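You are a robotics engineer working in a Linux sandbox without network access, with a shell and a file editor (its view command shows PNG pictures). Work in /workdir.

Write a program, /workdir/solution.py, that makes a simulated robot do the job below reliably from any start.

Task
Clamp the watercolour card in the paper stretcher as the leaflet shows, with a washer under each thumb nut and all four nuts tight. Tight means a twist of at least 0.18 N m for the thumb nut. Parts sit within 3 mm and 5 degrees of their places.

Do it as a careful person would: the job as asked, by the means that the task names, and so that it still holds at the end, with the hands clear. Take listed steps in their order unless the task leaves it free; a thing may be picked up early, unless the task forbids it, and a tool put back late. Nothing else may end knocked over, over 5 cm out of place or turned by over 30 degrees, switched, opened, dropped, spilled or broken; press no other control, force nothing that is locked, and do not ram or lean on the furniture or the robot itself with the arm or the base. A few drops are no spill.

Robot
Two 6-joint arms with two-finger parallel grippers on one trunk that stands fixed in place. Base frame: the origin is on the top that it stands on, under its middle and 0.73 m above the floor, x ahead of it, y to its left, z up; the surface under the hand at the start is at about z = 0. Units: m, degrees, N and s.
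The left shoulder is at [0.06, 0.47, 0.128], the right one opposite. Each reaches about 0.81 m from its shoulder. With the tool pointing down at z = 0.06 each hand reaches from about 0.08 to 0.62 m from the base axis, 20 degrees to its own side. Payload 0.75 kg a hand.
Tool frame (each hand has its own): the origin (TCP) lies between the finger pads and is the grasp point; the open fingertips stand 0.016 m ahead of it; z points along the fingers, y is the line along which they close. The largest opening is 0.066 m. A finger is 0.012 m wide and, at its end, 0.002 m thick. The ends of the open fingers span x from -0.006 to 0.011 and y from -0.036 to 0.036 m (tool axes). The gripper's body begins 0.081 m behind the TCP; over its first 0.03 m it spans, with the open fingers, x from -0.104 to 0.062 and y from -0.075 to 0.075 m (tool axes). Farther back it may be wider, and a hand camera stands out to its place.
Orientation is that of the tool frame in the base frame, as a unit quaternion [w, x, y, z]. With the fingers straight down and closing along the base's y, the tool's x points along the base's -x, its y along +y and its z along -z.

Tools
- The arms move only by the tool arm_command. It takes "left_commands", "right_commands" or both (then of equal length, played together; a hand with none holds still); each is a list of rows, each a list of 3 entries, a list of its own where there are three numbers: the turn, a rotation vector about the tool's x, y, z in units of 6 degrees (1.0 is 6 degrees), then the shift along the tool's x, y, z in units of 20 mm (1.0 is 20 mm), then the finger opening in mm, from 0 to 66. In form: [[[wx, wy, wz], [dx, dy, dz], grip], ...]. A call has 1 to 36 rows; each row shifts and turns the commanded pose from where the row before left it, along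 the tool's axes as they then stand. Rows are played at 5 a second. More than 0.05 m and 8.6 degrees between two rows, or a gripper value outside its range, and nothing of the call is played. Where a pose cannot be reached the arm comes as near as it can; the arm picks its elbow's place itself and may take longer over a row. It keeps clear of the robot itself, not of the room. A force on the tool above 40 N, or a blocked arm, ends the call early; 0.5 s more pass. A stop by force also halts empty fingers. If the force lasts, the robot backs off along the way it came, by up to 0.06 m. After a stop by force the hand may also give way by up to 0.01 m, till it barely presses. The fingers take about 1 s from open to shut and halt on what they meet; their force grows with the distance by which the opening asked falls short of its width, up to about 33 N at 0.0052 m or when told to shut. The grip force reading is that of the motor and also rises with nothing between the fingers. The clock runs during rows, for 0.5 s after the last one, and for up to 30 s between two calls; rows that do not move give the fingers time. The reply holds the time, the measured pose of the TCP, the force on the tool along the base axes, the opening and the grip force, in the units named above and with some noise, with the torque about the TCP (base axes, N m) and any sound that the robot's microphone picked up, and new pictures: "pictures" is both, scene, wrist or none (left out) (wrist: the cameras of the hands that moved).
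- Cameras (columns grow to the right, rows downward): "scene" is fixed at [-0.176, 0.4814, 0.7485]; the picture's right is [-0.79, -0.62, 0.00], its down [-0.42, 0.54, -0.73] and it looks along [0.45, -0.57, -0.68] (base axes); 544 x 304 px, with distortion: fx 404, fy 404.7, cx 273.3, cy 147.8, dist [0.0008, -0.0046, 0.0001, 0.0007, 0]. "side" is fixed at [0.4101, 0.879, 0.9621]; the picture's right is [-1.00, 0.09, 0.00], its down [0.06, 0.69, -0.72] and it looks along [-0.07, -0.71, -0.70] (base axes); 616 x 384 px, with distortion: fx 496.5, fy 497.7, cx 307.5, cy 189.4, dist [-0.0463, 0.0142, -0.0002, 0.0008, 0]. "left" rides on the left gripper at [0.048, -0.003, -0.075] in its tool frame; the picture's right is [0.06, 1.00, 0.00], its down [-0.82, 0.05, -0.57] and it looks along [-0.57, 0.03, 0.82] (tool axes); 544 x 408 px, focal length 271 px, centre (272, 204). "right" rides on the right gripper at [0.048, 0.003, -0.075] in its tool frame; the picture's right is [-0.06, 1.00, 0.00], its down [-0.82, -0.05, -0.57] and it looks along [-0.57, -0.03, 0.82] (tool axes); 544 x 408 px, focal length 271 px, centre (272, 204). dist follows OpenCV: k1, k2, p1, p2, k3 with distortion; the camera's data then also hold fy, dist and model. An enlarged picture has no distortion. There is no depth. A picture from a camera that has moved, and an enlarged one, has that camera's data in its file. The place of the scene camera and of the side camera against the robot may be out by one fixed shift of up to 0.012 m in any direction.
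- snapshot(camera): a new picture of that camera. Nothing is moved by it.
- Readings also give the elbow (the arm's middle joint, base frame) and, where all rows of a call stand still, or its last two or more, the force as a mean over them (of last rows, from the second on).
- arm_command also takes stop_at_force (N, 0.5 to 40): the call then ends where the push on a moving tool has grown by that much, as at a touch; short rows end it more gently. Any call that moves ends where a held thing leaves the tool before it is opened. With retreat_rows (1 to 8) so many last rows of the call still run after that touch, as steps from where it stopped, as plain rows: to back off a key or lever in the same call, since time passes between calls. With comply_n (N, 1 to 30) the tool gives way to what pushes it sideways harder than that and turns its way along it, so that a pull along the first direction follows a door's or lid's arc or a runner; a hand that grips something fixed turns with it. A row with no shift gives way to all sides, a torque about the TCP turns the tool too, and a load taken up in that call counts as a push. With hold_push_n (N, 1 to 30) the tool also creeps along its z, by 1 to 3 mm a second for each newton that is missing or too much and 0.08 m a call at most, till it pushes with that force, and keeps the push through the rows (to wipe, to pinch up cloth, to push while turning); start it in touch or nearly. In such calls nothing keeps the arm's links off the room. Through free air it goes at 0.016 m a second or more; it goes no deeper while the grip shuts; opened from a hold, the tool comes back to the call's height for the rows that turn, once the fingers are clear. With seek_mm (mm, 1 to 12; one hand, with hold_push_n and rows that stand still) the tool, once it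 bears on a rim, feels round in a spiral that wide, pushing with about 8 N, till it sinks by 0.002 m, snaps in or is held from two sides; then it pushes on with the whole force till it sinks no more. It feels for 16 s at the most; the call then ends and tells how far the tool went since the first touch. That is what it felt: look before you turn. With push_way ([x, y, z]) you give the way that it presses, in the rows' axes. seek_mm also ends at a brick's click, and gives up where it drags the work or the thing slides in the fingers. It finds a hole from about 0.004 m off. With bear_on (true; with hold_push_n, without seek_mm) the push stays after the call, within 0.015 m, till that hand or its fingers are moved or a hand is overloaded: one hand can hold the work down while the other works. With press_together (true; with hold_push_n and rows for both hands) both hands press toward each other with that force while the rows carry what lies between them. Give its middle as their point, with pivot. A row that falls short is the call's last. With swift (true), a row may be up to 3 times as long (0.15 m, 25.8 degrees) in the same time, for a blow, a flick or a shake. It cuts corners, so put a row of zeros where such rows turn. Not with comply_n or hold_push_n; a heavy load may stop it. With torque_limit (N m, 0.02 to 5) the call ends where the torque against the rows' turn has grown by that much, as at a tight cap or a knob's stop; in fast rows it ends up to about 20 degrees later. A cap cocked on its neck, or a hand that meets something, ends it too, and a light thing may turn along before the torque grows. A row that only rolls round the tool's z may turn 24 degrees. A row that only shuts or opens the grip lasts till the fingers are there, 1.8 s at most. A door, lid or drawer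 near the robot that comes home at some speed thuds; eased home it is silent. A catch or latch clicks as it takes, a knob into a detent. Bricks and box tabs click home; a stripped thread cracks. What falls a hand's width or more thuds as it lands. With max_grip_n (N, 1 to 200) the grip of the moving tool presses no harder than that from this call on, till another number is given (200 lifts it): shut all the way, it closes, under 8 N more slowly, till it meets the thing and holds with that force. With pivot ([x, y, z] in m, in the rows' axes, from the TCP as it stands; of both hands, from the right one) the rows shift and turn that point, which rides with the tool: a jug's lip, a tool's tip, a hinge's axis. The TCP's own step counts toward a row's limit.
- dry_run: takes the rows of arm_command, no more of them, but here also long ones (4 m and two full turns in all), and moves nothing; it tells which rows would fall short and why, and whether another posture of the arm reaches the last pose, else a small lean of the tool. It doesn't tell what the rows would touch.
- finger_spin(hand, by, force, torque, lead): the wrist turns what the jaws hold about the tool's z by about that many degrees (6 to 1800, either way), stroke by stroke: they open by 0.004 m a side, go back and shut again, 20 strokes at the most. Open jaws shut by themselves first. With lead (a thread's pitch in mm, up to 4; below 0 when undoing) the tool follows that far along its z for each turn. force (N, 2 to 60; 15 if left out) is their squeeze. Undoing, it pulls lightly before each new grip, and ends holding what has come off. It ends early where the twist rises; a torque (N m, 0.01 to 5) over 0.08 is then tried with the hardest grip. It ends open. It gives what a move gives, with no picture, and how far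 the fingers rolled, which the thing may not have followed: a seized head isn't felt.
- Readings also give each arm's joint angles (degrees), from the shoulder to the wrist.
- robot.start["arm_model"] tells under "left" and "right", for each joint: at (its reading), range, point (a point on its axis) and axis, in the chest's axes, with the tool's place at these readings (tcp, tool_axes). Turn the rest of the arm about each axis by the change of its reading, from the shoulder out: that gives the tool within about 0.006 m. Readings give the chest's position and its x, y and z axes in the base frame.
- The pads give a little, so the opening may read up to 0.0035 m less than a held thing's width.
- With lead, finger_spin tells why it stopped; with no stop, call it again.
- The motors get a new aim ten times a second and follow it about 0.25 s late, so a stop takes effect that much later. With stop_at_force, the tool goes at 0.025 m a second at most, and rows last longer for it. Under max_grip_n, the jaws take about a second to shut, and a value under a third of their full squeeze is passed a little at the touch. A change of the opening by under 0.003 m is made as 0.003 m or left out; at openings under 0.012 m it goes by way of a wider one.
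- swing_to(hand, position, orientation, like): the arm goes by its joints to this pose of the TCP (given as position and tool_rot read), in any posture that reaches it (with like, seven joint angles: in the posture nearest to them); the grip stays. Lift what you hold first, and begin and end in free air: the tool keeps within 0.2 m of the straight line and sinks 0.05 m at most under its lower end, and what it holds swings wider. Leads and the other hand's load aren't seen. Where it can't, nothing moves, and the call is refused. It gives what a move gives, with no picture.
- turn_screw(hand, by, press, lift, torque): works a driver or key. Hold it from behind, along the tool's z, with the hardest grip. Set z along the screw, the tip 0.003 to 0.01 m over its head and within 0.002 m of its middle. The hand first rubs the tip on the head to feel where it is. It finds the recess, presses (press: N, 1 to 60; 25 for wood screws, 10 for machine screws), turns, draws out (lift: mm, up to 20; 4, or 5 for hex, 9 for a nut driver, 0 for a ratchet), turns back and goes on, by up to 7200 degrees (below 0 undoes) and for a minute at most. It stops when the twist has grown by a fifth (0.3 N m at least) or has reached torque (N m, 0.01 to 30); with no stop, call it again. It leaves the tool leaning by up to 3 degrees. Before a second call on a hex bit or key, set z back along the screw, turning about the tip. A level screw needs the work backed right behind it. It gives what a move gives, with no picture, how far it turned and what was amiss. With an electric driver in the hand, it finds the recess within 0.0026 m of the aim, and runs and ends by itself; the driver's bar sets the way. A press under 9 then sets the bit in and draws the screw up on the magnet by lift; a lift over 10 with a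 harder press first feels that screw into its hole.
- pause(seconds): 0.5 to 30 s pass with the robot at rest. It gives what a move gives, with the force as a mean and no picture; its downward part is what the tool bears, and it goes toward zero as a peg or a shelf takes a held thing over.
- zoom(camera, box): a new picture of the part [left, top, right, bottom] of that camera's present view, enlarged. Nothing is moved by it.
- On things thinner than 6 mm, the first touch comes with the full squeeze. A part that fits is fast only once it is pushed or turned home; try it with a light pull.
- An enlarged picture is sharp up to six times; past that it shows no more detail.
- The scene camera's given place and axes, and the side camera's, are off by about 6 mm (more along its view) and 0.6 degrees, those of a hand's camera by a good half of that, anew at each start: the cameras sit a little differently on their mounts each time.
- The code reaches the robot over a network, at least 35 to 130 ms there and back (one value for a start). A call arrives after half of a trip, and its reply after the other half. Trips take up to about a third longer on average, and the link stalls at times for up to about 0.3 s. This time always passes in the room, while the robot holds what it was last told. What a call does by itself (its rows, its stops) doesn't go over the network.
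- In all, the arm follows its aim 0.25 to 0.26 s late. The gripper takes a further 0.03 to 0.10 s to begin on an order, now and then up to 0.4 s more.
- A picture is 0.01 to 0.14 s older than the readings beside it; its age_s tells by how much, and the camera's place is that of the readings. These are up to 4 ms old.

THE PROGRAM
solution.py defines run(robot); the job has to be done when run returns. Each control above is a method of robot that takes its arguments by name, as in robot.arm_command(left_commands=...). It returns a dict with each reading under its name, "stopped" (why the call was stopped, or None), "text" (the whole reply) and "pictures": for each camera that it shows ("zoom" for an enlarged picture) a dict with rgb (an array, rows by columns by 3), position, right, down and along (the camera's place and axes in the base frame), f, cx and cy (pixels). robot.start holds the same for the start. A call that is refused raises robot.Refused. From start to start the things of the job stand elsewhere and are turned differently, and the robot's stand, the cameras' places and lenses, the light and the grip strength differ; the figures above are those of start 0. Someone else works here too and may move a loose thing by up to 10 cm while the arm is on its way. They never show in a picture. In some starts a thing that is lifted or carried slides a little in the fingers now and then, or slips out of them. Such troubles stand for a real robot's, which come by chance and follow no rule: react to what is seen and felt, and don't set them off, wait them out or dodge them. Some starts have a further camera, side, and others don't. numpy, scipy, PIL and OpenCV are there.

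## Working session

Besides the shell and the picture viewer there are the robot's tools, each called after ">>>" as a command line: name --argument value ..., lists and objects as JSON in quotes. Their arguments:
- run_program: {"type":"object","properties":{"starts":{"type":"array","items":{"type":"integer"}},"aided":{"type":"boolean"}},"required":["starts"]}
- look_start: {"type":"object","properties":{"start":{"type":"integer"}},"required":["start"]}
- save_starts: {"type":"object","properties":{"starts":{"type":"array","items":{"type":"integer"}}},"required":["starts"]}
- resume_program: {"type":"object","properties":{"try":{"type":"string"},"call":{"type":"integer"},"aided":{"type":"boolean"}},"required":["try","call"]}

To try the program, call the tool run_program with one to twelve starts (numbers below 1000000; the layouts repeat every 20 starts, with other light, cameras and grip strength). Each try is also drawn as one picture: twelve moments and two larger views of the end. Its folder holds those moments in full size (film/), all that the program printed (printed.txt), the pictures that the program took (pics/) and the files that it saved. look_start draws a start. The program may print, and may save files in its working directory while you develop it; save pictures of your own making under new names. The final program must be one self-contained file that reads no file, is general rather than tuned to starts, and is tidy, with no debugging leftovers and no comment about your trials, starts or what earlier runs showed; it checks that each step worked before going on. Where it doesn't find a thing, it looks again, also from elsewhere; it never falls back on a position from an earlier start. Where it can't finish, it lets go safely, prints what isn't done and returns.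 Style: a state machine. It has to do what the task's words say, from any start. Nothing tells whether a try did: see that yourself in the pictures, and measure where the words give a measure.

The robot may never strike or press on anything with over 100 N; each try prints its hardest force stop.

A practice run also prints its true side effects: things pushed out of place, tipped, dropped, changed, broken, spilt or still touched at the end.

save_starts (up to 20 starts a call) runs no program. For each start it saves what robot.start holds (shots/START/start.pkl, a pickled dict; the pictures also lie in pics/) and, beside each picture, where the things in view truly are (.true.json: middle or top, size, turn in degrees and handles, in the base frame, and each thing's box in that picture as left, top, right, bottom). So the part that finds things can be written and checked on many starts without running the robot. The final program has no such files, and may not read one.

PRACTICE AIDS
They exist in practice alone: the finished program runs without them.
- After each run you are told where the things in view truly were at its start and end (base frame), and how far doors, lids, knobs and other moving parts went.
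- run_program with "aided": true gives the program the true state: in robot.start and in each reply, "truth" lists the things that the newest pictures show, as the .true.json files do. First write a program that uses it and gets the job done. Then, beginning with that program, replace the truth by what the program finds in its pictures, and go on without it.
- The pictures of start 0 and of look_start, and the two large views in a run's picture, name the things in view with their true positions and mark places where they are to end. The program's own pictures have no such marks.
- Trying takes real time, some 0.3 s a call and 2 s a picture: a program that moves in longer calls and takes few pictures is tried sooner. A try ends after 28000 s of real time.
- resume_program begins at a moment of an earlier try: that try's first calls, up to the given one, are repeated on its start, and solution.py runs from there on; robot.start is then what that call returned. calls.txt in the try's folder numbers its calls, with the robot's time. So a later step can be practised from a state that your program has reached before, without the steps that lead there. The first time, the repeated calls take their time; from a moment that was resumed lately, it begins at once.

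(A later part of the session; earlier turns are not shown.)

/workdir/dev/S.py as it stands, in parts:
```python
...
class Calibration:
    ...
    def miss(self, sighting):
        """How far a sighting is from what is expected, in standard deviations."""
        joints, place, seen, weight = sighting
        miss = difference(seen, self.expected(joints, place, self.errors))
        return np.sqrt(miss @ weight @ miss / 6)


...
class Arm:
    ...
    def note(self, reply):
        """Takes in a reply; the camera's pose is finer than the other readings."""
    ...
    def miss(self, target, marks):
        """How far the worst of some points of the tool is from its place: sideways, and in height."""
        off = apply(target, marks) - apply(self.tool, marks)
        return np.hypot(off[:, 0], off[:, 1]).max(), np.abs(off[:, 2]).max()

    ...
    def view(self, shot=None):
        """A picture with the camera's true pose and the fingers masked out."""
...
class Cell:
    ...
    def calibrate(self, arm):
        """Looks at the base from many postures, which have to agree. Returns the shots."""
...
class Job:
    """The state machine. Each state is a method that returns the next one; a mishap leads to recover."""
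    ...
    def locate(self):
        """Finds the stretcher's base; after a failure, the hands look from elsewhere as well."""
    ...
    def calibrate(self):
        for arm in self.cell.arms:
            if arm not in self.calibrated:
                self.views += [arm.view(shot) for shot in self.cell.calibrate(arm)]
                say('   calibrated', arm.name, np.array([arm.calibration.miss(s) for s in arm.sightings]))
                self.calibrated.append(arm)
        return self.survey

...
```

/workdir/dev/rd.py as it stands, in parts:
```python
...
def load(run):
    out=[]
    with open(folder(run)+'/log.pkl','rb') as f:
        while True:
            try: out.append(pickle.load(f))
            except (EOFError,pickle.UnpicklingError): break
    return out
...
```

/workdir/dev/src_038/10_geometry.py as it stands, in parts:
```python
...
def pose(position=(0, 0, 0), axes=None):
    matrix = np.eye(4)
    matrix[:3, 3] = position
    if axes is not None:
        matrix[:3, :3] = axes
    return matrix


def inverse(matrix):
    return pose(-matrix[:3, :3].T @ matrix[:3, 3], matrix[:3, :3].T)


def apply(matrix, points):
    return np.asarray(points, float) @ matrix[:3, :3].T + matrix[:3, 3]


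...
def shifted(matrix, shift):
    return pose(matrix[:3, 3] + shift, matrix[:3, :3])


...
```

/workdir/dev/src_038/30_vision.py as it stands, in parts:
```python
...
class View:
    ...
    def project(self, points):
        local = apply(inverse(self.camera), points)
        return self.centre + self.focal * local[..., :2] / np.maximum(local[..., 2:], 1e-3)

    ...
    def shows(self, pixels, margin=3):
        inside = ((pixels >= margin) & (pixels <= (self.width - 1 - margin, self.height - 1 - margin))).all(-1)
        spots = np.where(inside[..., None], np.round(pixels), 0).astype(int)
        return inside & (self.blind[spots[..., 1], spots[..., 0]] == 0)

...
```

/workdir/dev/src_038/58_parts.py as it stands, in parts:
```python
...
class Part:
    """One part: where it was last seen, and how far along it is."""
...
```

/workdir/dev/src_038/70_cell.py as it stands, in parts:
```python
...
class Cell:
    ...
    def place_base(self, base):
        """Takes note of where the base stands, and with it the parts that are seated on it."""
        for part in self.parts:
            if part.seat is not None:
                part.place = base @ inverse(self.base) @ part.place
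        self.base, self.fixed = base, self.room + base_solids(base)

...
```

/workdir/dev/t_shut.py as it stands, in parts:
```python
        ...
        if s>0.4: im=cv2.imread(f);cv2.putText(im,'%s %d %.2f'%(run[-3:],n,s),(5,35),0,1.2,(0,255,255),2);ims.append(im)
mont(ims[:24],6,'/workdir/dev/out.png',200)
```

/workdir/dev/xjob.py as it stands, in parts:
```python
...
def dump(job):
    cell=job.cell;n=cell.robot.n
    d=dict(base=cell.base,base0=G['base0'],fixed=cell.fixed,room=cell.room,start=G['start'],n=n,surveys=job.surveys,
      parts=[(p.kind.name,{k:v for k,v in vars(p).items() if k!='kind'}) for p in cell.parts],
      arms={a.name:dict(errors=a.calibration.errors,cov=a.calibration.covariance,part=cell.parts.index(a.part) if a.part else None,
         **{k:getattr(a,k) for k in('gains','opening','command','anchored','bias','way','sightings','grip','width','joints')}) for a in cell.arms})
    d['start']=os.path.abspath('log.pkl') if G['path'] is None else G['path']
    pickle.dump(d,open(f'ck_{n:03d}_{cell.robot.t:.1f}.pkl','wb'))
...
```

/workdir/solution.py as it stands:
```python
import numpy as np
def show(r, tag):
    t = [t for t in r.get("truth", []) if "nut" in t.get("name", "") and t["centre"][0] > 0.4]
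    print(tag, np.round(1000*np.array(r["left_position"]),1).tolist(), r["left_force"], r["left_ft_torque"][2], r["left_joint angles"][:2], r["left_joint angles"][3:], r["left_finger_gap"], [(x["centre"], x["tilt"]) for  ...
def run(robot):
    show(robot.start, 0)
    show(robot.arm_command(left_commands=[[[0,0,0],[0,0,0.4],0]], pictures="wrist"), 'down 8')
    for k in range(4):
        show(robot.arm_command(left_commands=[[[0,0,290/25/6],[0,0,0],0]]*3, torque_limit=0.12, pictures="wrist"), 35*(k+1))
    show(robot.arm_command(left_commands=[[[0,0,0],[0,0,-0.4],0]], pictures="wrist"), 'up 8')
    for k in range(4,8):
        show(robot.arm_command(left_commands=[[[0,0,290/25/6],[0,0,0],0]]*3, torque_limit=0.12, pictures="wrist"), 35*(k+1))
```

>>> resume_program --try "038_start322" --call 581 --aided true

```text
start 322: the program ran to its end; ended at 1274 s after 10 calls; force stops 0; side effects: ps nut0 is still touched; picture: runs/043_start322/film.png
truly, at the start (base frame, m): watercolour card middle [0.42, 0.222, 0.041], turned -90.0 degrees; long clamp bar middle [0.36, -0.243, 0.02], turned 0.0 degrees; short clamp bar middle [0.36, -0.363, 0.02], turned 0.0 degrees; long clamp bar middle [0.36, -0.303, 0.02], turned 0.0 degrees; short clamp bar middle [0.333, -0.484, 0.018], turned 108.0 degrees; washer middle [0.3, 0.307, 0.022], turned -90.0 degrees; washer middle [0.3, 0.25, 0.022], turned -90.0 degrees; washer middle [0.3, 0.193, 0.022], turned -90.0 degrees; washer middle [0.3, 0.136, 0.022], turned -90.0 degrees; thumb nut middle [0.435, 0.103, 0.02], turned -85.0 degrees; thumb nut middle [0.19, 0.3, 0.012], turned 138.0 degrees; thumb nut middle [0.18, 0.222, 0.008], turned -142.0 degrees; thumb nut middle [0.189, -0.082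, 0.012], turned -118.0 degrees; stretcher base middle [0.36, -0.058, 0.041], turned -90.0 degrees; stretcher parts board middle [0.36, -0.058, 0.02], turned -90.0 degrees; brush handle middle [0.33, 0.417, 0.053], turned -90.0 degrees
truly, at the end (base frame, m): watercolour card middle [0.36, -0.055, 0.036], turned -90.0 degrees; long clamp bar middle [0.277, -0.056, 0.044], turned 90.0 degrees; short clamp bar middle [0.358, -0.17, 0.045], turned 0.0 degrees; long clamp bar middle [0.442, -0.056, 0.045], turned 90.0 degrees; short clamp bar middle [0.36, 0.057, 0.045], turned 180.0 degrees; washer middle [0.277, -0.17, 0.054], turned -113.0 degrees; washer middle [0.441, -0.171, 0.055], turned -126.0 degrees; washer middle [0.442, 0.056, 0.056], turned -90.0 degrees; washer middle [0.278, 0.057, 0.054], turned -84.0 degrees; thumb nut middle [0.442, 0.056, 0.071], turned -115.0 degrees; thumb nut middle [0.189, 0.301, 0.011], turned 140.0 degrees; thumb nut middle [0.18, 0.222, 0.008], turned -142.0 degrees; thumb nut middle [0.278, 0.057, 0.064], turned -138.0 degrees; stretcher base middle [0.36, -0.056, 0.041], turned -90.0 degrees; stretcher parts board middle [0.36, -0.058, 0.02], turned -90.0 degrees; stretcher leaflet middle [0.647, -0.074, 0.133], turned -91.0 degrees
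0 [442.2, 62.2, 78.6] [-4.5, 5.2, -0.2] -0.03 [46.1, 44.3] [50.2, 2.3, 83.4, 144.1] 0.0252 [([0.443, 0.056, 0.071], 0)] None
down 8 [442.2, 59.4, 77.1] [3.0, -3.4, 2.2] -0.04 [46.2, 44.3] [50.5, 2.3, 82.4, 144.1] 0.0238 [([0.443, 0.056, 0.07], 1)] None
35 [442.0, 59.6, 78.4] [-8.7, 9.2, -0.1] 0.09 [46.2, 44.4] [50.0, 2.4, 83.0, 109.9] 0.0234 [([0.442, 0.056, 0.071], 2)] None
70 [442.0, 59.2, 78.4] [-1.8, 1.2, 0.7] 0.06 [46.2, 44.4] [50.0, 2.5, 83.0, 75.2] 0.0234 [([0.442, 0.056, 0.071], 4)] None
105 [441.9, 59.4, 78.0] [1.6, -1.7, 2.6] 0.05 [46.2, 44.4] [50.1, 2.4, 83.0, 40.3] 0.0234 [([0.442, 0.056, 0.071], 4)] None
140 [442.1, 59.7, 77.6] [-0.5, 0.1, 1.6] 0.07 [46.2, 44.4] [50.1, 2.4, 82.9, 5.6] 0.0234 [([0.443, 0.056, 0.07], 0)] None
up 8 [441.6, 59.8, 78.5] [-8.3, 6.6, -2.3] 0.11 [46.2, 44.6] [49.6, 2.5, 83.5, 5.4] 0.0234 [([0.442, 0.056, 0.071], 0)] None
175 [441.6, 60.0, 79.2] [-1.6, 1.3, 0.7] 0.09 [46.2, 44.7] [49.2, 2.4, 84.0, -29.5] 0.0234 [([0.442, 0.056, 0.071], 1)] None
210 [441.7, 60.1, 79.2] [-4.2, 4.4, -0.2] 0.12 [46.2, 44.7] [49.2, 2.4, 84.0, -64.0] 0.0234 [([0.442, 0.056, 0.071], 1)] None
245 [442.1, 59.9, 78.7] [2.6, -4.2, 0.0] 0.1 [46.2, 44.7] [49.3, 2.4, 83.8, -98.8] 0.0234 [([0.442, 0.056, 0.07], 0)] None
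280 [441.9, 60.0, 79.0] [-7.9, 6.3, -1.8] 0.07 [46.2, 44.8] [49.1, 2.4, 84.0, -133.5] 0.0234 [([0.442, 0.056, 0.071], 0)] None
```

```bash
cd /workdir && cp dev/final_038.py solution.py
cat dev/src/75_plan.py; sed -n 1,75p dev/src/70_cell.py
```

```text
# ---------------------------------------------------------------- choosing arms and grips

def way_out(tool):
    """The steepest way up that runs along the pads; straight back if they lie nearly level, or high in the air."""
    roll, height = tool[..., 2:3, 1], tool[..., 2:3, 3]
    upward = (UP - roll * tool[..., :3, 1]) / np.sqrt(1.0001 - roll ** 2)
    return np.where((np.abs(roll) < 0.65) & (height < 0.14), upward, -tool[..., :3, 2])


def tidied(kind, place):
    """A measured pose without the slight lean that is only noise; round parts get a level y axis."""
    axis = place[:3, 2] * (np.sign(place[2, 2]) if kind is WASHER else 1)
    level = 7 if kind.radius else 2.5
    for upright in (UP, -UP):
        axis = upright if angle_between(axis, upright) < level else axis
    if not kind.radius:
        return pose(place[:3, 3], swing(place[:3, 2], axis) @ place[:3, :3])
    return pose(place[:3, 3], about(UP, heading(axis)) @ about(LEFT, angle_between(axis, UP)))


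def cheapest(options, default=None):
    return min(options, key=lambda option: option[0], default=default)


class Move:
    """One arm takes a part in one grip and brings it to a goal: a seat, a place to rest, or the other hand."""

    def __init__(self, cost, arm, grip, twin, goal, seat=None, aloft=False):
        self.cost, self.arm, self.grip, self.twin = cost, arm, grip, twin
        self.goal, self.seat, self.aloft = goal, seat, aloft


class Planner:
    """Finds the least awkward way to get a part to a free seat, or to a place on the way there."""

    RELAY = 20

    def __init__(self, cell):
        self.cell = cell

    def hold(self, arm, kind, place, grip, solids, limit=np.inf, rise=HOVER, lowest=-0.6):
        """The cost and the twin of the best pose in which an arm has a part at a place; inf if none beats the limit."""
        tools = place @ kind.twins @ inverse(grip.place)
        best = (np.inf, None)
        if tools[:, 2, 2].min() > lowest:
            return best
        above = tools.copy()
        above[:, :3, 3] += rise * way_out(tools)
        costs = np.array([1, 0.5]) @ arm.strain(np.r_[tools, above]).reshape(2, -1)
        costs += np.where(tools[:, 2, 2] > lowest, np.inf, 6 * np.arccos(-0.9999 * tools[:, 2, 2]) + 20 * abs(tools[:, 2, 1]))
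        points, pads = hand_cloud(round(grip.width + FINGER_ROOM, 3))
        for index in np.argsort(costs):
            if costs[index] >= min(limit, best[0] - 2):
                break
            hand, way = apply(tools[index], points), way_out(tools[index])
            if clearance(solids, hand + 0.002 * (kind is WASHER) * way, pads) > 0.0002:
                tight = ramp(clearance(solids, hand + 0.007 * way, pads), 0.005, 0)
                best = cheapest([best, (costs[index] + 12 * tight, kind.twins[index])])
        return best

    def seat_goals(self, kind):
        """Where a part is let go at each free seat."""
        return [(0, shifted(self.cell.base @ kind.seats[seat], kind.drop * UP), seat) for seat in self.cell.free_seats(kind)]

    def carry(self, part, goals, grips, limit=np.inf):
        """The best move to one of the goals, which are given as (cost, place, seat); or None."""
        kind, solids, best = part.kind, self.cell.solids(part), None
        giver = self.cell.holder(part)
        around = {"solids": solids + giver.solids(), "lowest": 0.5} if giver else {"solids": solids}
        for grip, arm in product(grips, self.cell.arms):
            if arm is not giver and goals and grip.cost + goals[0][0] < limit:
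                taking, twin = self.hold(arm, kind, part.place, grip, limit=limit - grip.cost - goals[0][0], **around)
                for cost, goal, seat in goals:
                    cost += grip.cost + taking + self.cell.whim()
                    if cost < limit:
                        cost += self.hold(arm, kind, goal, grip, solids, limit - cost)[0]
                    if cost < limit:
                        best, limit = Move(cost, arm, grip, twin, goal, seat), cost
        return best

    def seating_grips(self, part, arm, grips):
        """Those of the grips in which an arm can seat a part, as (cost, arm, grip), the best first."""
        solids, goals = self.cell.solids(part), self.seat_goals(part.kind)
        options = [(grip.cost + min(self.hold(arm, part.kind, goal, grip, solids)[0] for _, goal, _ in goals), arm, grip)
                   for grip in grips]
        return sorted((option for option in options if option[0] < np.inf), key=lambda option: option[0])

    def rests(self, part, stances, onward, count=24):
        """The best free and flat places to lay a part in some stance, for one of (cost, arm, grip) to follow."""
        cell, kind, solids, spots, goals = self.cell, part.kind, self.cell.solids(part), [], []
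        for x, y, (level, cost) in product(np.arange(-0.225, 0.12, 0.03), np.arange(-0.3, 0.36, 0.02),
                                           ((BOARD_TOP, 0), (0, 3))):
            spot = apply(cell.base, (x, y, level - BASE_TOP))
            if clearance(solids, spot[None] + 0.03 * UP) > 0.024 and clearance(cell.fixed, spot[None] - 0.002 * UP) < 0:
                spots.append((cost + 20 * np.linalg.norm(spot - part.place[:3, 3]), spot))
        for (cost, spot), stance in product(sorted(spots, key=lambda option: option[0]), stances):
            axes, cost = cell.base[:3, :3] @ stance, cost + self.RELAY
            place = pose(spot - (kind.cloud @ axes.T)[:, 2].min() * UP, axes)
            worst = further = goals[count - 1][0] - cost if len(goals) >= count else np.inf
            for extra, arm, grip in onward:
                if extra < further:
                    further = min(further, extra + self.hold(arm, kind, place, grip, solids, further - extra)[0])
            outline = (kind.cloud * (1 + 0.005 / kind.size)) @ axes.T * (1, 1, 0) + spot
            if (further < worst and clearance(solids, outline + 0.013 * UP) > 0.012
                    and all(clearance(cell.fixed, point[None]) < 0 for point in outline[::6] - 0.002 * UP)):
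                goals.append((cost + further, shifted(place, 0.0015 * UP), None))
                goals.sort(key=lambda goal: goal[0])
        return goals[:count]

    def meeting(self, part):
        """A move that holds a bar out in the air, so that the other hand can take it by another face."""
        cell, kind, pairs = self.cell, part.kind, []
        points, pads = hand_cloud(round(BAR_WIDTH + FINGER_ROOM, 3))
        for giver in cell.arms:
            takes = [(grip.cost, grip, *self.hold(giver, kind, part.place, grip, cell.solids(part))) for grip in kind.grips]
            takes = sorted((take for take in takes if take[2] < np.inf), key=lambda take: take[0] + take[2])
            puts = self.seating_grips(part, cell.other(giver), kind.grips)
            for (own, first, taking, twin), (putting, _, second), other in product(takes[:40], puts[:40], kind.twins):
                tools = inverse(first.place), other @ inverse(second.place)
                if clearance(hand_solids(tools[0]), apply(tools[1], points), pads) > 0.012:
                    pairs.append((own + taking + putting, giver, first, twin, tools))
        best = None
        for cost, giver, grip, twin, tools in sorted(pairs, key=lambda pair: pair[0])[:20]:
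            for y, yaw, roll in product((-0.05, 0, 0.05), range(0, 360, 45), range(0, 360, 45)):
                place = pose((cell.base[0, 3] - 0.03, y, 0.18), about(UP, yaw) @ about(AHEAD, roll))
                hands = [(arm, place @ tool) for arm, tool in zip((giver, cell.other(giver)), tools)]
                if all(tool[2, 2] < 0.1 and tool[1, 2] * arm.chain.side < 0.1 for arm, tool in hands):
                    total = cost + sum(arm.strain(tool) for arm, tool in hands)
                    if total < (best.cost if best else np.inf):
                        best = Move(total, giver, grip, twin, place, aloft=True)
        return best

    def relay(self, part, stances, onward, limit=np.inf):
        """A move to a place of rest, if need be a far one. A nut may be let go a little askew, and then tips into its stance."""
        goals = self.rests(part, stances, onward)
        move = self.carry(part, goals, part.kind.grips, limit)
        if move or limit < np.inf:
            return move
        move = self.carry(part, self.rests(part, stances, onward, 120), part.kind.grips)
        if move or part.kind is not NUT:
            return move
        askew = [(cost, shifted(place @ pose(axes=axes), 0.002 * UP), None)
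                 for cost, place, _ in goals[:8] for axes in tipped([(18, 8)])]
        return self.carry(part, askew, part.kind.grips)

    def flattening(self, part):
        """A move that lays a leaning bar flat. It is taken a little askew, where the hand has no room to lean as far."""
        kind = part.kind
        stances = [about(UP, yaw) @ about(AHEAD, 180 * (part.place[2, 2] < 0)) for yaw in (0, 90)]
        goals = self.rests(part, stances, [(0, *option) for option in product(self.cell.arms, kind.grips[:4])])
        return self.carry(part, goals, [Grip(grip.place @ pose(axes=about(AHEAD, roll)), grip.width, grip.cost + 2 * abs(roll))
                                        for grip in kind.grips for roll in (7, -7, 14, -14)])

    def clearings(self, part):
        """Places close by, on the same level, where a part would have more room round it."""
        solids, goals = self.cell.solids(part), []
        outline = apply(part.place, part.kind.cloud)
        outline[:, 2] = outline[:, 2].min()
        least = min(0.003, clearance(solids, outline + 0.004 * UP) - 0.0005)
        for distance, yaw in product((0.015, 0.03, 0.045), range(0, 360, 30)):
            shift = distance * about(UP, yaw)[:, 0]
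            if (all(clearance(solids, outline + share * shift + 0.004 * UP) > least for share in (0.25, 0.5, 0.75, 1))
                    and clearance(self.cell.fixed, outline.mean(0)[None] + shift - 0.003 * UP) < 0):
                room = clearance(solids, outline + shift + 0.024 * UP)
                goals.append((2000 * (0.024 - room) + 200 * distance, shifted(levelled(part.place), shift), None))
        return sorted(goals, key=lambda goal: goal[0])

    def dragging(self, part, goals):
        """A move that drags a part to one of the goals; its grip has the open fingertips just above the part."""
        top = (part.kind.cloud @ part.place[:3, :3].T)[:, 2].max() + 0.004
        part.place = levelled(part.place)
        grips = [Grip(pinched(leaning(yaw), top * UP, (TIP_MIDDLE, 0, TIP)), min(part.kind.half[0], 0.038))
                 for yaw in (range(0, 180, 30) if part.kind is CARD else [90])]
        return self.carry(part, goals, grips)

    def plan(self, part):
        """The next move of a bar, washer or nut.

        A nut can only be seated when held nearly along its axis. It is turned over by way of its side;
        where it lies too cramped for that, it is first moved as it is.
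        """
        kind = part.kind
        seating = [grip for grip in kind.grips if grip.place[2, 2] < (-0.97 if kind is NUT else -0.5)]
        move = self.carry(part, self.seat_goals(kind), seating)
        if self.cell.holder(part) or (move and move.cost < self.RELAY + 20):
            return move
        onward = [option for arm in self.cell.arms for option in self.seating_grips(part, arm, seating[:40])[:3]]
        if part.place[2, 2] > -0.5:
            stances = [np.eye(3)] if kind.radius else [np.eye(3), about(UP, 90)]
            move = self.relay(part, stances, onward, move.cost - 5 if move else np.inf) or move
        if move or kind is WASHER:
            return move
        if kind is not NUT:
            return self.meeting(part) or self.flattening(part)
        onward = [(0, arm, grip) for arm, grip in product(self.cell.arms, kind.grips)
                  if abs(angle_between(grip.place[:3, 2], -UP) - 45) < 1 and grip.cost < 8]
        stances = [about(UP, yaw) @ about(LEFT, 90) for yaw in range(0, 360, 45)]
        move = self.relay(part, [axes for axes in stances if angle_between(axes[:, 2], part.place[:3, 2]) > 30], onward)
        if move or part.place[2, 2] > -0.5:
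            return move
        return self.relay(part, [about(LEFT, 180)], [(0, arm, grip) for arm, grip in product(self.cell.arms, kind.grips)
                                                     if abs(angle_between(grip.place[:3, 2], UP) - 45) < 1])


# ---------------------------------------------------------------- both arms at the work top

class Cell:
    """The two arms and what is known about the things before them."""

    def __init__(self, robot):
        self.robot = robot
        self.left, self.right = self.arms = Arm(robot, "left"), Arm(robot, "right")
        self.base = self.home = None
        self.base_shape, self.hand_shape = base_shape(), hand_shape()
        self.room = self.fixed = [solid(np.eye(4), (2, 2, 0.1))]
        self.parts = []
        self.chance, self.restless = np.random.default_rng(0), 0

    def place_base(self, base):
        """Takes note of where the base stands, and with it the parts that are seated on it."""
        for part in self.parts:
            if part.seat is not None:
                part.place = base @ inverse(self.base) @ part.place
        self.base, self.fixed = base, self.room + base_solids(base)

    def add(self, part):
        """Lists a part; a card or washer found well above the board rests on a stand."""
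        self.parts.append(part)
        height = part.place[2, 3] - self.base[2, 3] + BASE_TOP
        if part.kind in (CARD, WASHER) and not self.on_base(part) and height > BOARD_TOP + 0.006:
            half = (CARD_HALF[0] + 0.006, CARD_HALF[1] - 0.039) if part.kind is CARD else (0.004, 0.004)
            self.room.append(solid(part.place @ pose(-(0.02 + part.kind.half[2]) * UP), (*half, 0.019)))
            self.place_base(self.base)

    def on_base(self, part):
        return (np.abs(apply(inverse(self.base), part.place[:3, 3])[:2]) < BASE_HALF).all()

    def free_seats(self, kind):
        taken = [part.seat for part in self.parts if part.kind is kind]
        return [seat for seat in range(len(kind.seats)) if seat not in taken]

    def seat_place(self, part, seat):
        """A seat's pose, turned as the part nearly is."""
        return max(self.base @ part.kind.seats[seat] @ part.kind.twins, key=lambda place: place[:3, 0] @ part.place[:3, 0])

    def seat_under(self, part):
        """The free seat on which a part lies, or None. The card need only lie flat between the studs."""
        kind = part.kind
        sideways, height = {CARD: (0.03, 0.005), NUT: (0.004, THREAD_LENGTH + SEATED)}.get(kind, (0.004, SEATED))
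        for seat in self.free_seats(kind):
            off = np.abs(apply(part.place, kind.cloud) - apply(self.seat_place(part, seat), kind.cloud))
            if off[:, :2].max() < sideways and off[:, 2].max() < height:
                return seat
        return None

    def whim(self):
        """A chance cost, so that a step that has failed is tried another way."""
        return self.chance.uniform(0, self.restless)

    def holder(self, part):
        return next((arm for arm in self.arms if arm.part is part), None)

    def lying(self, without=None):
        return [part for part in self.parts if part is not without and not self.holder(part)]

    def solids(self, without=None):
        return self.fixed + [part.kind.solid(part.place) for part in self.lying(without)]

    def screens(self, without=None, viewer=None):
        """The shapes that may hide a part from a camera."""
        return ([(self.base_shape, self.base)] + [(part.kind.shape, part.place) for part in self.lying(without)]
                + self.busy_hands(viewer))

    def busy_hands(self, viewer=None):
        return [(self.hand_shape, arm.tool) for arm in self.arms if arm.part and arm is not viewer]

    def other(self, arm):
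        return self.left if arm is self.right else self.right
```

```bash
cd /workdir && sed -n 148,224p dev/src/70_cell.py; cat dev/xjob.py dev/x12.py; cat dev/xlib.py
```

```text
        best = (np.inf, None)
        for cost, joints, tool, eye in sorted(options, key=lambda option: option[0]):
            if cost < best[0] and self.room_for(arm, tool) > 0.015:
                hidden = [shape.hides(apply(inverse(at), eye), apply(inverse(at), points)) for shape, at in screens]
                best = min(best, (cost + 100 * np.any(hidden, 0).mean(), joints), key=lambda option: option[0])
        return best[1]

    def colour_cast(self, arm, shot):
        """By how much the base and the board round it are too red and too blue in a hand's picture."""
        view = arm.view(shot)
        top = np.array([(x, y, 0) for x in np.linspace(-0.09, 0.09, 15) for y in np.linspace(-0.12, 0.12, 15)])
        round_it = top[(np.abs(top[:, :2]) > (0.075, 0.11)).any(1)] * (1.65, 1.4, 1) + (BOARD_TOP - BASE_TOP) * UP
        casts = []
        for points, proper in ((top, WOOD_TINT), (round_it, BOARD_TINT)):
            pixels = view.project(apply(self.base, points))
            shown = view.sample(view.image, pixels[None])[0, view.shows(pixels)] / arm.gains
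            if len(shown) > 20:
                casts.append(np.median(tints(shown), 0) - proper)
        return casts

    def sight_base(self, arm, shot):
        """The base in a hand's picture as a sighting, or None."""
        view, calibration = arm.view(shot), arm.calibration
        doubt = calibration.doubt(shot[1], self.base) + spread(0.3, 0.001)

        def rating(fit):
            return fit.support * overlap(view, self.base_shape, fit.place) ** 2 * (fit.count > 60)

        fit = Fit([view], self.base_shape, self.base, 4 * doubt, (5, 3, 3))
        for step in np.random.default_rng(0).multivariate_normal(np.zeros(6), doubt + spread(1, 0.003), 10):
            if rating(fit) > 0.8:
                break
            guess = slide_onto(view, self.base_shape, moved(self.base, step), 54)
            other = Fit([view], self.base_shape, guess, 4 * doubt + spread(2, 0.006), (24, 16, 10, 5, 3, 3))
            fit = max(fit, other, key=rating)
        return calibration.sighting(shot[1], self.base, view.camera, fit) if rating(fit) > 0.7 else None

    def sight_fingers(self, arm, shot):
        view = View(shot[0], arm.gains, arm.calibration.eye())
        fit = Fit([view], fingers_shape(shot[2]), np.eye(4), spread(1, 0.004), (16, 8, 4, 3))
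        return arm.calibration.sighting(None, np.eye(4), view.camera, fit) if fit.support > 0.6 else None

    def calibration_postures(self, arm, count):
        """Postures that look at the base and differ as much as they can, a plain one first."""
        postures = []
        for yaw, pitch, roll, distance in product(range(0, 360, 20), (-25, -5, 15), (-20, 0, 20), (0.24, 0.31)):
            tool = arm.aimed(leaning(yaw, pitch, roll), self.base[:3, 3], -0.3, distance)
            joints = arm.solve(tool, 5)
            if joints is not None and self.room_for(arm, tool) > 0.045:
                postures.append(joints)
        chosen = [self.viewpoint(arm, apply(self.base, self.base_shape.points), 0.36)]
        while len(chosen) < count:
            apart = np.linalg.norm((np.array(postures)[:, None] - chosen) * (3, 2, 2, 1.5, 1.5, 0.7), axis=2)
            chosen.append(postures[np.argmax(apart.min(1) + [0.02 * self.whim() for _ in postures])])
        return chosen[:1] + sorted(chosen[1:], key=lambda joints: joints[5])

    def calibrate(self, arm):
        """Looks at the base from many postures, which have to agree. Returns the shots."""
        shots, sightings, casts = [], [], []
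        arm.calibration = Calibration(arm.chain, arm.calibration.lens)
        for joints in self.calibration_postures(arm, 10):
            self.travel(arm, joints, look=True, rest=2)
            shots.append(arm.shot())
            casts += self.colour_cast(arm, shots[-1])
            arm.gains = gains_against(np.median(casts, 0)) if casts else arm.gains
            sightings += filter(None, [self.sight_base(arm, shots[-1])])
            arm.calibration.learn(sightings)
        for _ in range(2):
            bases = list(filter(None, (self.sight_base(arm, shot) for shot in shots)))
            fingers = list(filter(None, (self.sight_fingers(arm, shot) for shot in shots[::3])))
            arm.sightings = bases + fingers
            arm.calibration.learn(arm.sightings)
        if sum(arm.calibration.miss(sighting) < 3 for sighting in bases) < 7 or not fingers:
            raise Trouble(f"the {arm.name} hand's camera cannot make out the stretcher's base")
        return shots


import sys; sys.path.insert(0,'/workdir/dev')
from dbg import *
import truth,os,glob,traceback
NAME={'card':'watercolour card','long bar':'long clamp bar','short bar':'short clamp bar','washer':'washer','thumb nut':'thumb nut'}
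G={}
def dump(job):
    cell=job.cell;n=cell.robot.n
    d=dict(base=cell.base,base0=G['base0'],fixed=cell.fixed,room=cell.room,start=G['start'],n=n,surveys=job.surveys,
      parts=[(p.kind.name,{k:v for k,v in vars(p).items() if k!='kind'}) for p in cell.parts],
      arms={a.name:dict(errors=a.calibration.errors,cov=a.calibration.covariance,part=cell.parts.index(a.part) if a.part else None,
         **{k:getattr(a,k) for k in('gains','opening','command','anchored','bias','way','sightings','grip','width','joints')}) for a in cell.arms})
    d['start']=os.path.abspath('log.pkl') if G['path'] is None else G['path']
    pickle.dump(d,open(f'ck_{n:03d}_{cell.robot.t:.1f}.pkl','wb'))
def restore(robot):
    K=truth.start_number();path=sorted(glob.glob(f'/workdir/runs/*_start{K}/ck_*_{robot.start["time_s"]:.1f}.pkl'))[-1];say('resumed',path)
    d=pickle.load(open(path,'rb'));now=robot.start;G['path']=d['start'];G['base0']=d['base0']
    robot.start=G['start']=pickle.load(open(d['start'],'rb'))[2];job=Job(robot);cell=job.cell;robot.n=d['n'];job.calibrated=list(cell.arms)
    cell.home=d['base0'];cell.base=d['base'];cell.fixed=d['fixed'];cell.room=d.get('room',d['fixed']);job.surveys=d['surveys'];cell.right.chain.wall=d['base0'][1,3]-WALL
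    for n,v in d['parts']:
        p=Part([k for k in KINDS if k.name==n][0],v['place']);vars(p).update(v);cell.parts.append(p)
    for a in cell.arms:
        s=dict(d['arms'][a.name]);a.calibration.errors=s.pop('errors');a.calibration.covariance=s.pop('cov');i=s.pop('part')
        a.note(now);vars(a).update(s);a.part=None if i is None else cell.parts[i]
    return job
def true(arm,tag='',part=None,place=None):
    part=part or arm.part;place=arm.tool@arm.grip if place is None else place
    W=G['base0']@inverse(pose([0.36,truth.yb(truth.start_number()),BASE_TOP]))
    T=[t for t in arm.reply.get('truth') or [] if t['name']==NAME[part.kind.name]]
    if not T: return f'   {tag} #{arm.robot.n}'
    q=apply(inverse(W),place[:3,3]);t=min(T,key=lambda t:np.linalg.norm(q-t['centre']))
    yaw='' if part.kind.radius else 'dyaw %.1f'%wrap(heading(W[:3,:3].T@place[:3,0])-t['yaw'],90)
    return f"   {tag} TRUE err {(1000*(q-t['centre'])).round(1)} {yaw} tilt {angle_between(place[:3,2],UP):.0f}/{t['tilt']} {t['centre']} #{arm.robot.n}"
def enter(job,state):
    watchdog()
    if job.cell.base is not None and 'base0' not in G: G['base0']=job.cell.base
    if state==job.choose or state==job.tighten: dump(job)
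    p=job.part
    return f"[{job.robot.n} t={job.robot.t:.0f} r={time.time()-G['t0']:.0f} c={time.process_time():.0f}] {state.__name__.upper()} "+(f"{p.kind.name} {(p.place[:3,3]*1000).round()}" if p and state.__name__ in('inspect',) else '')
def run(robot):
    robot=Log(robot);G['t0']=time.time();G['path']=None;G['start']=robot.start
    try:
        if robot.start['time_s']>0: job=restore(robot);job.run(job.choose)
        else: job=Job(robot);job.run(job.locate)
        say('END',[(p.kind.name,p.done) for p in job.cell.parts if not p.done],job.setbacks)
    except Exception: say(traceback.format_exc());raise
LIMIT[0]=3600
import sys; sys.path.insert(0,'/workdir/dev')
from dbg import *
import truth,os,traceback
NAME={'card':'watercolour card','long bar':'long clamp bar','short bar':'short clamp bar','washer':'washer','thumb nut':'thumb nut'}
def dump(cell,tag,**more):
    d=dict(base=cell.base,start=START[0],n=cell.robot.n,more=more,
      parts=[(p.kind.name,{k:v for k,v in vars(p).items() if k!='kind'}) for p in cell.parts],
      arms={a.name:dict(errors=a.calibration.errors,cov=a.calibration.covariance,part=cell.parts.index(a.part) if a.part else None,
         **{k:getattr(a,k) for k in('opening','command','anchored','bias','way','sightings','grip','width','joints')}) for a in cell.arms})
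    pickle.dump(d,open(f'ck_{tag}.pkl','wb'));say('CHECKPOINT',tag,'call',cell.robot.n)
START=[None]
def restore(robot,path):
    d=pickle.load(open(path,'rb'));now=robot.start;robot.start=START[0]=d['start'];cell=Cell(robot);robot.n=d['n']
    cell.base=d['base'];cell.fixed=surroundings(cell.base)
    for n,v in d['parts']:
        p=Part([k for k in KINDS if k.name==n][0],v['place']);vars(p).update(v);cell.parts.append(p)
    for a in cell.arms:
        s=dict(d['arms'][a.name]);a.calibration.errors=s.pop('errors');a.calibration.covariance=s.pop('cov');i=s.pop('part')
        a.note(now);vars(a).update(s);a.part=None if i is None else cell.parts[i]
    return cell,d['more']
def prepare(robot):
    cell=Cell(robot);st=START[0]=robot.start
    fixed=[View(st['pictures'][c],white_gains(st['pictures'][c]['rgb'])) for c in('scene','side') if c in st['pictures']]
    cell.base=find_base(fixed+[a.view() for a in cell.arms]);cell.fixed=surroundings(cell.base)
    views=[]
    for a in cell.arms:
        shots=cell.calibrate(a);say(a.name,shots is not None,max(a.calibration.miss(s) for s in a.sightings))
        views+=[a.view(s) for s in shots or []]
    Lookout(cell).survey(views);dump(cell,'survey')
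    return cell
def report(cell,arm,kind,place,tag=''):
    W=cell.base@inverse(pose([0.36,truth.yb(truth.start_number()),BASE_TOP]))
    T=[t for t in arm.reply.get('truth') or [] if t['name']==NAME[kind.name]]
    if not T: return say('   TRUE',tag,'unseen')
    q=apply(inverse(W),place[:3,3]);t=min(T,key=lambda t:np.linalg.norm(q-t['centre']))
    say('   TRUE',tag,kind.name,'est-true',1000*(q-t['centre']),'yaw %.1f/%.1f'%(wrap(heading(W[:3,:3].T@place[:3,0]),180),wrap(t['yaw'],180)),'tilt %.1f/%s'%(angle_between(place[:3,2],UP),t['tilt']),t['centre'],'call',cell.robot.n)
```

>>> save_starts --starts '[337,322]'

```text
shots/337: start.pkl, pics/000_scene.true.json, pics/000_right.true.json, pics/000_left.true.json, pics/000_side.true.json
shots/322: start.pkl, pics/000_scene.true.json, pics/000_right.true.json, pics/000_left.true.json, pics/000_side.true.json
```

```bash
cd /workdir && python3 dev/build.py --lib && cat runs/038_start337/pics/424_right.json | head -c 700; echo; ls runs/038_start337/pics | grep png | head -40 | tr '\n' ' '; cat > dev/recon.py <<'E'
"""rebuilds the calibration of a final run from its saved pictures"""
import sys,glob,json,os,pickle,cv2,numpy as np
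sys.path.insert(0,'/workdir/dev')
import S
from S import *
def picture(f):
    j=json.load(open(f[:-3]+'json'));j['rgb']=cv2.imread(f)[...,::-1].copy();return j
def files(run):
    return sorted((int(os.path.basename(f).split('_')[0]),f.split('_')[-1][:-4],f) for f in glob.glob(f'/workdir/runs/{run}/pics/*.png'))
class R:
    Refused=KeyError;n=0
def job_of(run,K):
    r=R();r.start=pickle.load(open(f'/workdir/shots/{K}/start.pkl','rb'));job=Job(r);cell=job.cell
    F={a:[f for n,c,f in files(run) if c==a and n>0] for a in('left','right')}
    cache=f'/workdir/dev/recon_{run}.pkl'
    job.locate()
    if os.path.exists(cache):
        for a,(e,c,g,s) in zip(cell.arms,pickle.load(open(cache,'rb'))): a.calibration.errors,a.calibration.covariance,a.gains,a.sightings=e,c,g,s
    else:
        def travel(arm,goal,**o): arm.note({**r.start,'pictures':{arm.name:picture(F[arm.name].pop(0))}})
        cell.travel=travel
        for a in cell.arms: cell.calibrate(a);print(a.name,np.round([a.calibration.miss(s) for s in a.sightings],1))
        del cell.travel
        pickle.dump([(a.calibration.errors,a.calibration.covariance,a.gains,a.sightings) for a in cell.arms],open(cache,'wb'))
    job.calibrated=list(cell.arms)
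    return job
def view_of(job,run,n,gap=0.066):
    _,c,f=[x for x in files(run) if x[0]==n][0];arm=getattr(job.cell,c)
    arm.note({**job.robot.start,'pictures':{c:picture(f)},c+'_finger_gap':gap});return arm.view()
if __name__=='__main__':
    job=job_of(sys.argv[1],int(sys.argv[2]));print(job.cell.base.round(4))
E
head -30 dev/build.py; time python3 dev/recon.py 038_start337 337
```

```text
{"position": [0.2928, -0.1677, 0.1496], "right": [0.5619, -0.8239, -0.0739], "down": [-0.689, -0.5156, 0.5094], "along": [-0.4578, -0.2353, -0.8574], "f": 271.2, "cx": 272.0, "cy": 204.0, "age_s": 0.036}
000_left.png 000_right.png 000_scene.png 000_side.png 005_left.png 006_left.png 008_left.png 009_left.png 011_left.png 012_left.png 014_left.png 015_left.png 017_left.png 018_left.png 023_right.png 027_right.png 029_right.png 030_right.png 032_right.png 033_right.png 035_right.png 036_right.png 038_right.png 039_right.png 041_right.png 043_right.png 045_left.png 047_left.png 049_left.png 052_right.png 053_right.png 054_right.png 055_right.png 057_right.png 058_right.png 059_right.png 060_right.png 061_right.png 062_right.png 064_right.png """build.py [extra.py ...] [--lib|--final]: dev/src/*.py (+ extras) -> dev/S.py and solution.py"""
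import glob,sys
src=''.join(open(f).read() for f in sorted(glob.glob('/workdir/dev/src/*.py')))
src=src.rstrip('\n')+'\n'
open('/workdir/dev/S.py','w').write(src+'\ndef say(*a): pass\ndef true(*a,**k): return ""\ndef mm(d): return np.r_[np.degrees(d[:3]),1000*d[3:]]\n')
if '--final' in sys.argv:
    out=''.join(l for l in src.splitlines(True) if not l.strip().startswith('say('))
    compile(out,'solution.py','exec');open('/workdir/solution.py','w').write(out)
elif '--lib' not in sys.argv:
    open('/workdir/solution.py','w').write(src+''.join('\n\n'+open(f).read() for f in sys.argv[1:]))
left [0.4 0.6 0.8 0.4 0.4 0.4 0.4 0.5 0.3 0.3 0.6 0.5 0.7 0.8]
right [0.7 0.6 0.5 0.8 0.6 0.8 0.7 0.7 0.5 0.4 0.3 0.3 0.3 0.3]
[[ 1.      0.0024  0.      0.3492]
 [-0.0024  1.      0.     -0.0539]
 [ 0.      0.      1.      0.036 ]
 [ 0.      0.      0.      1.    ]]
real	0m8.044s
user	0m7.924s
sys	0m0.257s
```

```bash
cd /workdir && sed -n 1,200p dev/src/30_vision.py | sed -n 1,258p | awk 'NR<=125' ; grep -n "def washer_shape" -A12 dev/src/20_shapes.py; grep -n "def overlap" -A28 dev/src/30_vision.py
```

```text
# ---------------------------------------------------------------- pictures

def ramp(value, low, high):
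    return np.clip((value - low) / (high - low), 0, 1)


def tints(pixels):
    return np.log((pixels[..., ::2] + 5.0) / (pixels[..., 1:2] + 5.0))


def gains_against(cast):
    return np.exp(-np.insert(cast, 1, 0))


def white_gains(rgb):
    """Channel gains that make the bright, nearly neutral pixels of a picture grey."""
    pixels = np.asarray(rgb)[::3, ::3].reshape(-1, 3)
    pale = (np.abs(tints(pixels)).max(1) < 0.2) & (pixels[:, 1] > 130) & (pixels.max(1) < 245)
    return gains_against(np.median(tints(pixels[pale]), 0)) if pale.sum() > 300 else np.ones(3)


class View:
    """A picture with its camera's pose, and a likelihood map for each colour of the kit.

    The maps are bulky, so only the few that were used last are kept.
    """

    def __init__(self, picture, gains, camera=None):
        rgb = np.asarray(picture["rgb"])
        self.focal = np.array([picture["f"], picture.get("fy", picture["f"])], float)
        self.centre = np.array([picture["cx"], picture["cy"]], float) - 0.5
        if picture.get("dist") is not None:
            lens = np.array([[self.focal[0], 0, self.centre[0]], [0, self.focal[1], self.centre[1]], [0, 0, 1]])
            rgb = cv2.undistort(rgb, lens, np.asarray(picture["dist"], float))
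        self.camera = picture_pose(picture) if camera is None else camera
        self.rgb, self.gains = rgb, gains.astype(np.float32)
        self.height, self.width = rgb.shape[:2]
        self.blind = np.zeros((self.height, self.width), np.uint8)

    @property
    @lru_cache(maxsize=4)
    def image(self):
        return cv2.GaussianBlur(self.rgb.astype(np.float32), (0, 0), 0.6) * self.gains

    @lru_cache(maxsize=10)
    def likely(self, colour):
        return self.colour_map(colour).astype(np.float32)

    def colour_map(self, colour):
        if colour == "glare":
            return ramp(self.rgb.max(2).astype(np.float32), 235, 250)
        soft = cv2.GaussianBlur(self.image, (0, 0), 0.7)
        level, (red, blue) = soft.max(2) + 5, np.moveaxis(tints(soft), 2, 0)
        if colour == "green":
            return ramp(-red - blue, 0.17, 0.33) * ramp(-red, 0.1, 0.25)
        if colour == "red":
            return ramp(red + 0.4 * blue, 0.25, 0.42)
        if colour == "wood":
            return ramp(red - blue, 0.13, 0.27) * ramp(red + 0.4 * blue, 0.42, 0.25)
        if colour == "brass":
            return ramp(-blue, 0.35, 0.7) * ramp(red, 0.65, 0.5)
        if colour == "board":
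            return ramp(blue - red, 0.04, 0.11) * ramp(-red - blue, 0.33, 0.17)
        if colour == "white":
            neutral = ramp(red - blue, 0.25, 0.15) * ramp(blue - red - 0.1 * ramp(level, 130, 180), 0.13, 0.07)
            return np.maximum(neutral * ramp(level, 60, 100), self.likely("glare") * ramp(red - blue, 0.2, 0.1))
        tinge = np.hypot(red - WASHER_TINT[0], (blue - WASHER_TINT[1]) / 2)
        if colour == "grey":
            return ramp(tinge * ramp(level, 0, 35), 0.075, 0.045) * ramp(level, 125, 95)
        if colour == "dark":
            return ramp(np.log(level) + 5 * np.minimum(tinge, 0.15), 5.7, 3.1)
        return ramp(level, 90, 55)

    def sides(self, colour, lines):
        """Along lines of pixels: how likely the colour is just before and just after each of them."""
        inside = self.sample(self.likely("dark" if colour == "grey" else colour), lines)
        before, after = (inside[:, :-6] + inside[:, 1:-5]) / 2, (inside[:, 5:-1] + inside[:, 6:]) / 2
        if colour == "grey":
            return ramp(before, 0.15, 0.3), ramp(before - after, 0.06, 0.01)
        if colour == "brass":
            return np.maximum(before, self.sample(self.likely("glare"), lines[:, :-6])), after
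        return before, after

    def project(self, points):
        local = apply(inverse(self.camera), points)
        return self.centre + self.focal * local[..., :2] / np.maximum(local[..., 2:], 1e-3)

    def ray(self, pixels):
        flat = (np.asarray(pixels, float) - self.centre) / self.focal
        return np.concatenate([flat, np.ones_like(flat[..., :1])], -1) @ self.camera[:3, :3].T

    def on_plane(self, pixels, height):
        rays = self.ray(pixels)
        return self.camera[:3, 3] + rays * (height - self.camera[2, 3]) / np.minimum(rays[..., 2:], -1e-3)

    def shows(self, pixels, margin=3):
        inside = ((pixels >= margin) & (pixels <= (self.width - 1 - margin, self.height - 1 - margin))).all(-1)
        spots = np.where(inside[..., None], np.round(pixels), 0).astype(int)
        return inside & (self.blind[spots[..., 1], spots[..., 0]] == 0)

    def sample(self, plane, pixels):
        pixels = np.clip(pixels, -1e4, 1e4).astype(np.float32)
        return cv2.remap(plane, pixels[..., 0], pixels[..., 1], cv2.INTER_LINEAR,
                         borderMode=cv2.BORDER_REPLICATE)


def picture_pose(picture):
    axes = np.array([picture["right"], picture["down"], picture["along"]], float).T
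    return pose(picture["position"], Rotation.from_matrix(axes).as_matrix())


class Trace:
    """The edges that a view offers near the outline of a shape: a few candidates for each point."""

    CANDIDATES = 3

    def __init__(self, view, shape, offset, origin, reach, others):
        self.view = view
        eye, place = view.camera[:3, 3], origin @ offset
        points, along, inward, crease, weights = shape.edges(apply(inverse(place), eye))
        world = apply(place, points)
        pixels = view.project(world)
        keep = view.shows(pixels) & (apply(inverse(view.camera), world)[:, 2] > 0.01)
        for other, other_place in others:
            back = inverse(other_place)
152:def washer_shape():
153-    shape = Shape("grey", 0.8)
154-    half = WASHER_THICK / 2
155-    for facing in (-1, 1):
156-        shape.ring(facing * half * UP, WASHER_RADIUS, facing, 48)
157-        shape.ring(facing * half * UP, WASHER_HOLE, facing, 20, hole=True, weight=0.5)
158-    shape.cylinders = [(0, 0, WASHER_RADIUS, -half, half, True)]
159-    return shape
160-
161-
162-def finger_edges(gap, side):
163-    """In the tool's frame: the two corners of a fingertip, and the ways its outline runs back from them."""
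164-    near, far = np.array([0.0083, side * gap / 2, TIP_SEEN]), np.array([-0.0017, side * gap / 2, TIP_SEEN])
212:def overlap(view, shape, place, others=()):
213-    """How well the shape's silhouette and its colour cover each other near its outline, from 0 to 1."""
214-    pixels = view.project(apply(place, shape.points))
215-    margin = 0.004 * view.focal[0] / np.linalg.norm(place[:3, 3] - view.camera[:3, 3]) + 2
216-    low = np.maximum(pixels.min(0) - margin, 0)
217-    high = np.minimum(pixels.max(0) + margin, (view.width, view.height))
218-    if (high - low).min() < 4:
219-        return 0.0
220-    step = max(1.0, np.sqrt(np.prod(high - low) / 4000))
221-    grid = np.stack(np.meshgrid(*(np.arange(a, b, step) for a, b in zip(low, high))), -1)
222-    eye = view.camera[:3, 3]
223-    rays = view.ray(grid.reshape(-1, 2))
224-
225-    def covered(solid, at, ends):
226-        return solid.hides(apply(inverse(at), eye), apply(inverse(at), ends)).reshape(grid.shape[:2])
227-
228-    inside = covered(shape, place, eye + 2 * rays)
229-    counted = (cv2.distanceTransform(np.uint8(~inside), cv2.DIST_L2, 3) <= margin / step + 0.5) & view.shows(grid)
230-    for other, other_place in others:
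231-        counted &= ~covered(other, other_place, view.on_plane(grid.reshape(-1, 2), place[2, 3]))
232-    colour = view.sample(view.likely(shape.colour), grid)
233-    if shape.colour == "brass":
234-        colour = np.maximum(colour, inside * view.sample(view.likely("glare"), grid))
235-    shared, either = np.minimum(inside, colour)[counted].sum(), np.maximum(inside, colour)[counted].sum()
236-    return min(1.0, shared / (shape.filled * either + 1))
237-
238-
239-def slide_onto(view, shape, place, reach):
240-    """The pose shifted across the line of sight to where the shape's outline meets its colour best."""
```

```bash
cd /workdir && cat > dev/t_edge0.py <<'E'
from recon import *
run='038_start337'
def scene():
    job=job_of(run,337);cell=job.cell
    W=cell.base@inverse(pose([0.36,-0.058,BASE_TOP]))
    def add(kind,seat=None,at=None):
        p=Part(kind,cell.base@kind.seats[seat] if at is None else W@pose(at));p.seat=seat;p.done=seat is not None;cell.parts.append(p)
    cell.place_base(shifted(cell.base,np.array([0.0003,0,0])))
    add(CARD,0)
    for k in(LONG_BAR,SHORT_BAR):
        for s in(0,1): add(k,s)
    for s in range(4):
        q=apply(inverse(W),(cell.base@WASHER.seats[s])[:3,3])
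        if not(q[0]<0.3 and q[1]<-0.1): add(WASHER,s)
    for at in([0.214,0.054,0.02],[0.181,0.191,0.008],[0.21,-0.142,0.02],[0.217,0.111,0.02]): add(NUT,None,at)
    return job,W
if __name__=='__main__':
    job,W=scene();cell=job.cell
    T=apply(W,np.array([0.29,-0.179,0.061]));print('true',T*1000)
    ims=[]
    for n,c,f in files(run):
        if n<420 or c=='scene': continue
        v=view_of(job,run,n);p=v.project(T)
        if v.shows(p) and apply(inverse(v.camera),T)[2]>0:
            x,y=p.astype(int);im=cv2.copyMakeBorder(v.rgb[...,::-1],40,40,40,40,0)[y:y+80,x:x+80]
            im=cv2.resize((255*(im/255.)**0.6).astype(np.uint8),(160,160),interpolation=cv2.INTER_CUBIC);cv2.putText(im,str(n),(2,12),0,0.45,(0,255,255));ims.append(im)
    ims=ims[:32];ims+=[ims[0]*0]*(-len(ims)%8)
    cv2.imwrite('/workdir/dev/out.png',np.vstack([np.hstack(ims[i:i+8]) for i in range(0,len(ims),8)]))
E
cd dev && python3 t_edge0.py
```

```text
true [ 278.92661938 -174.74802906   61.        ]
```

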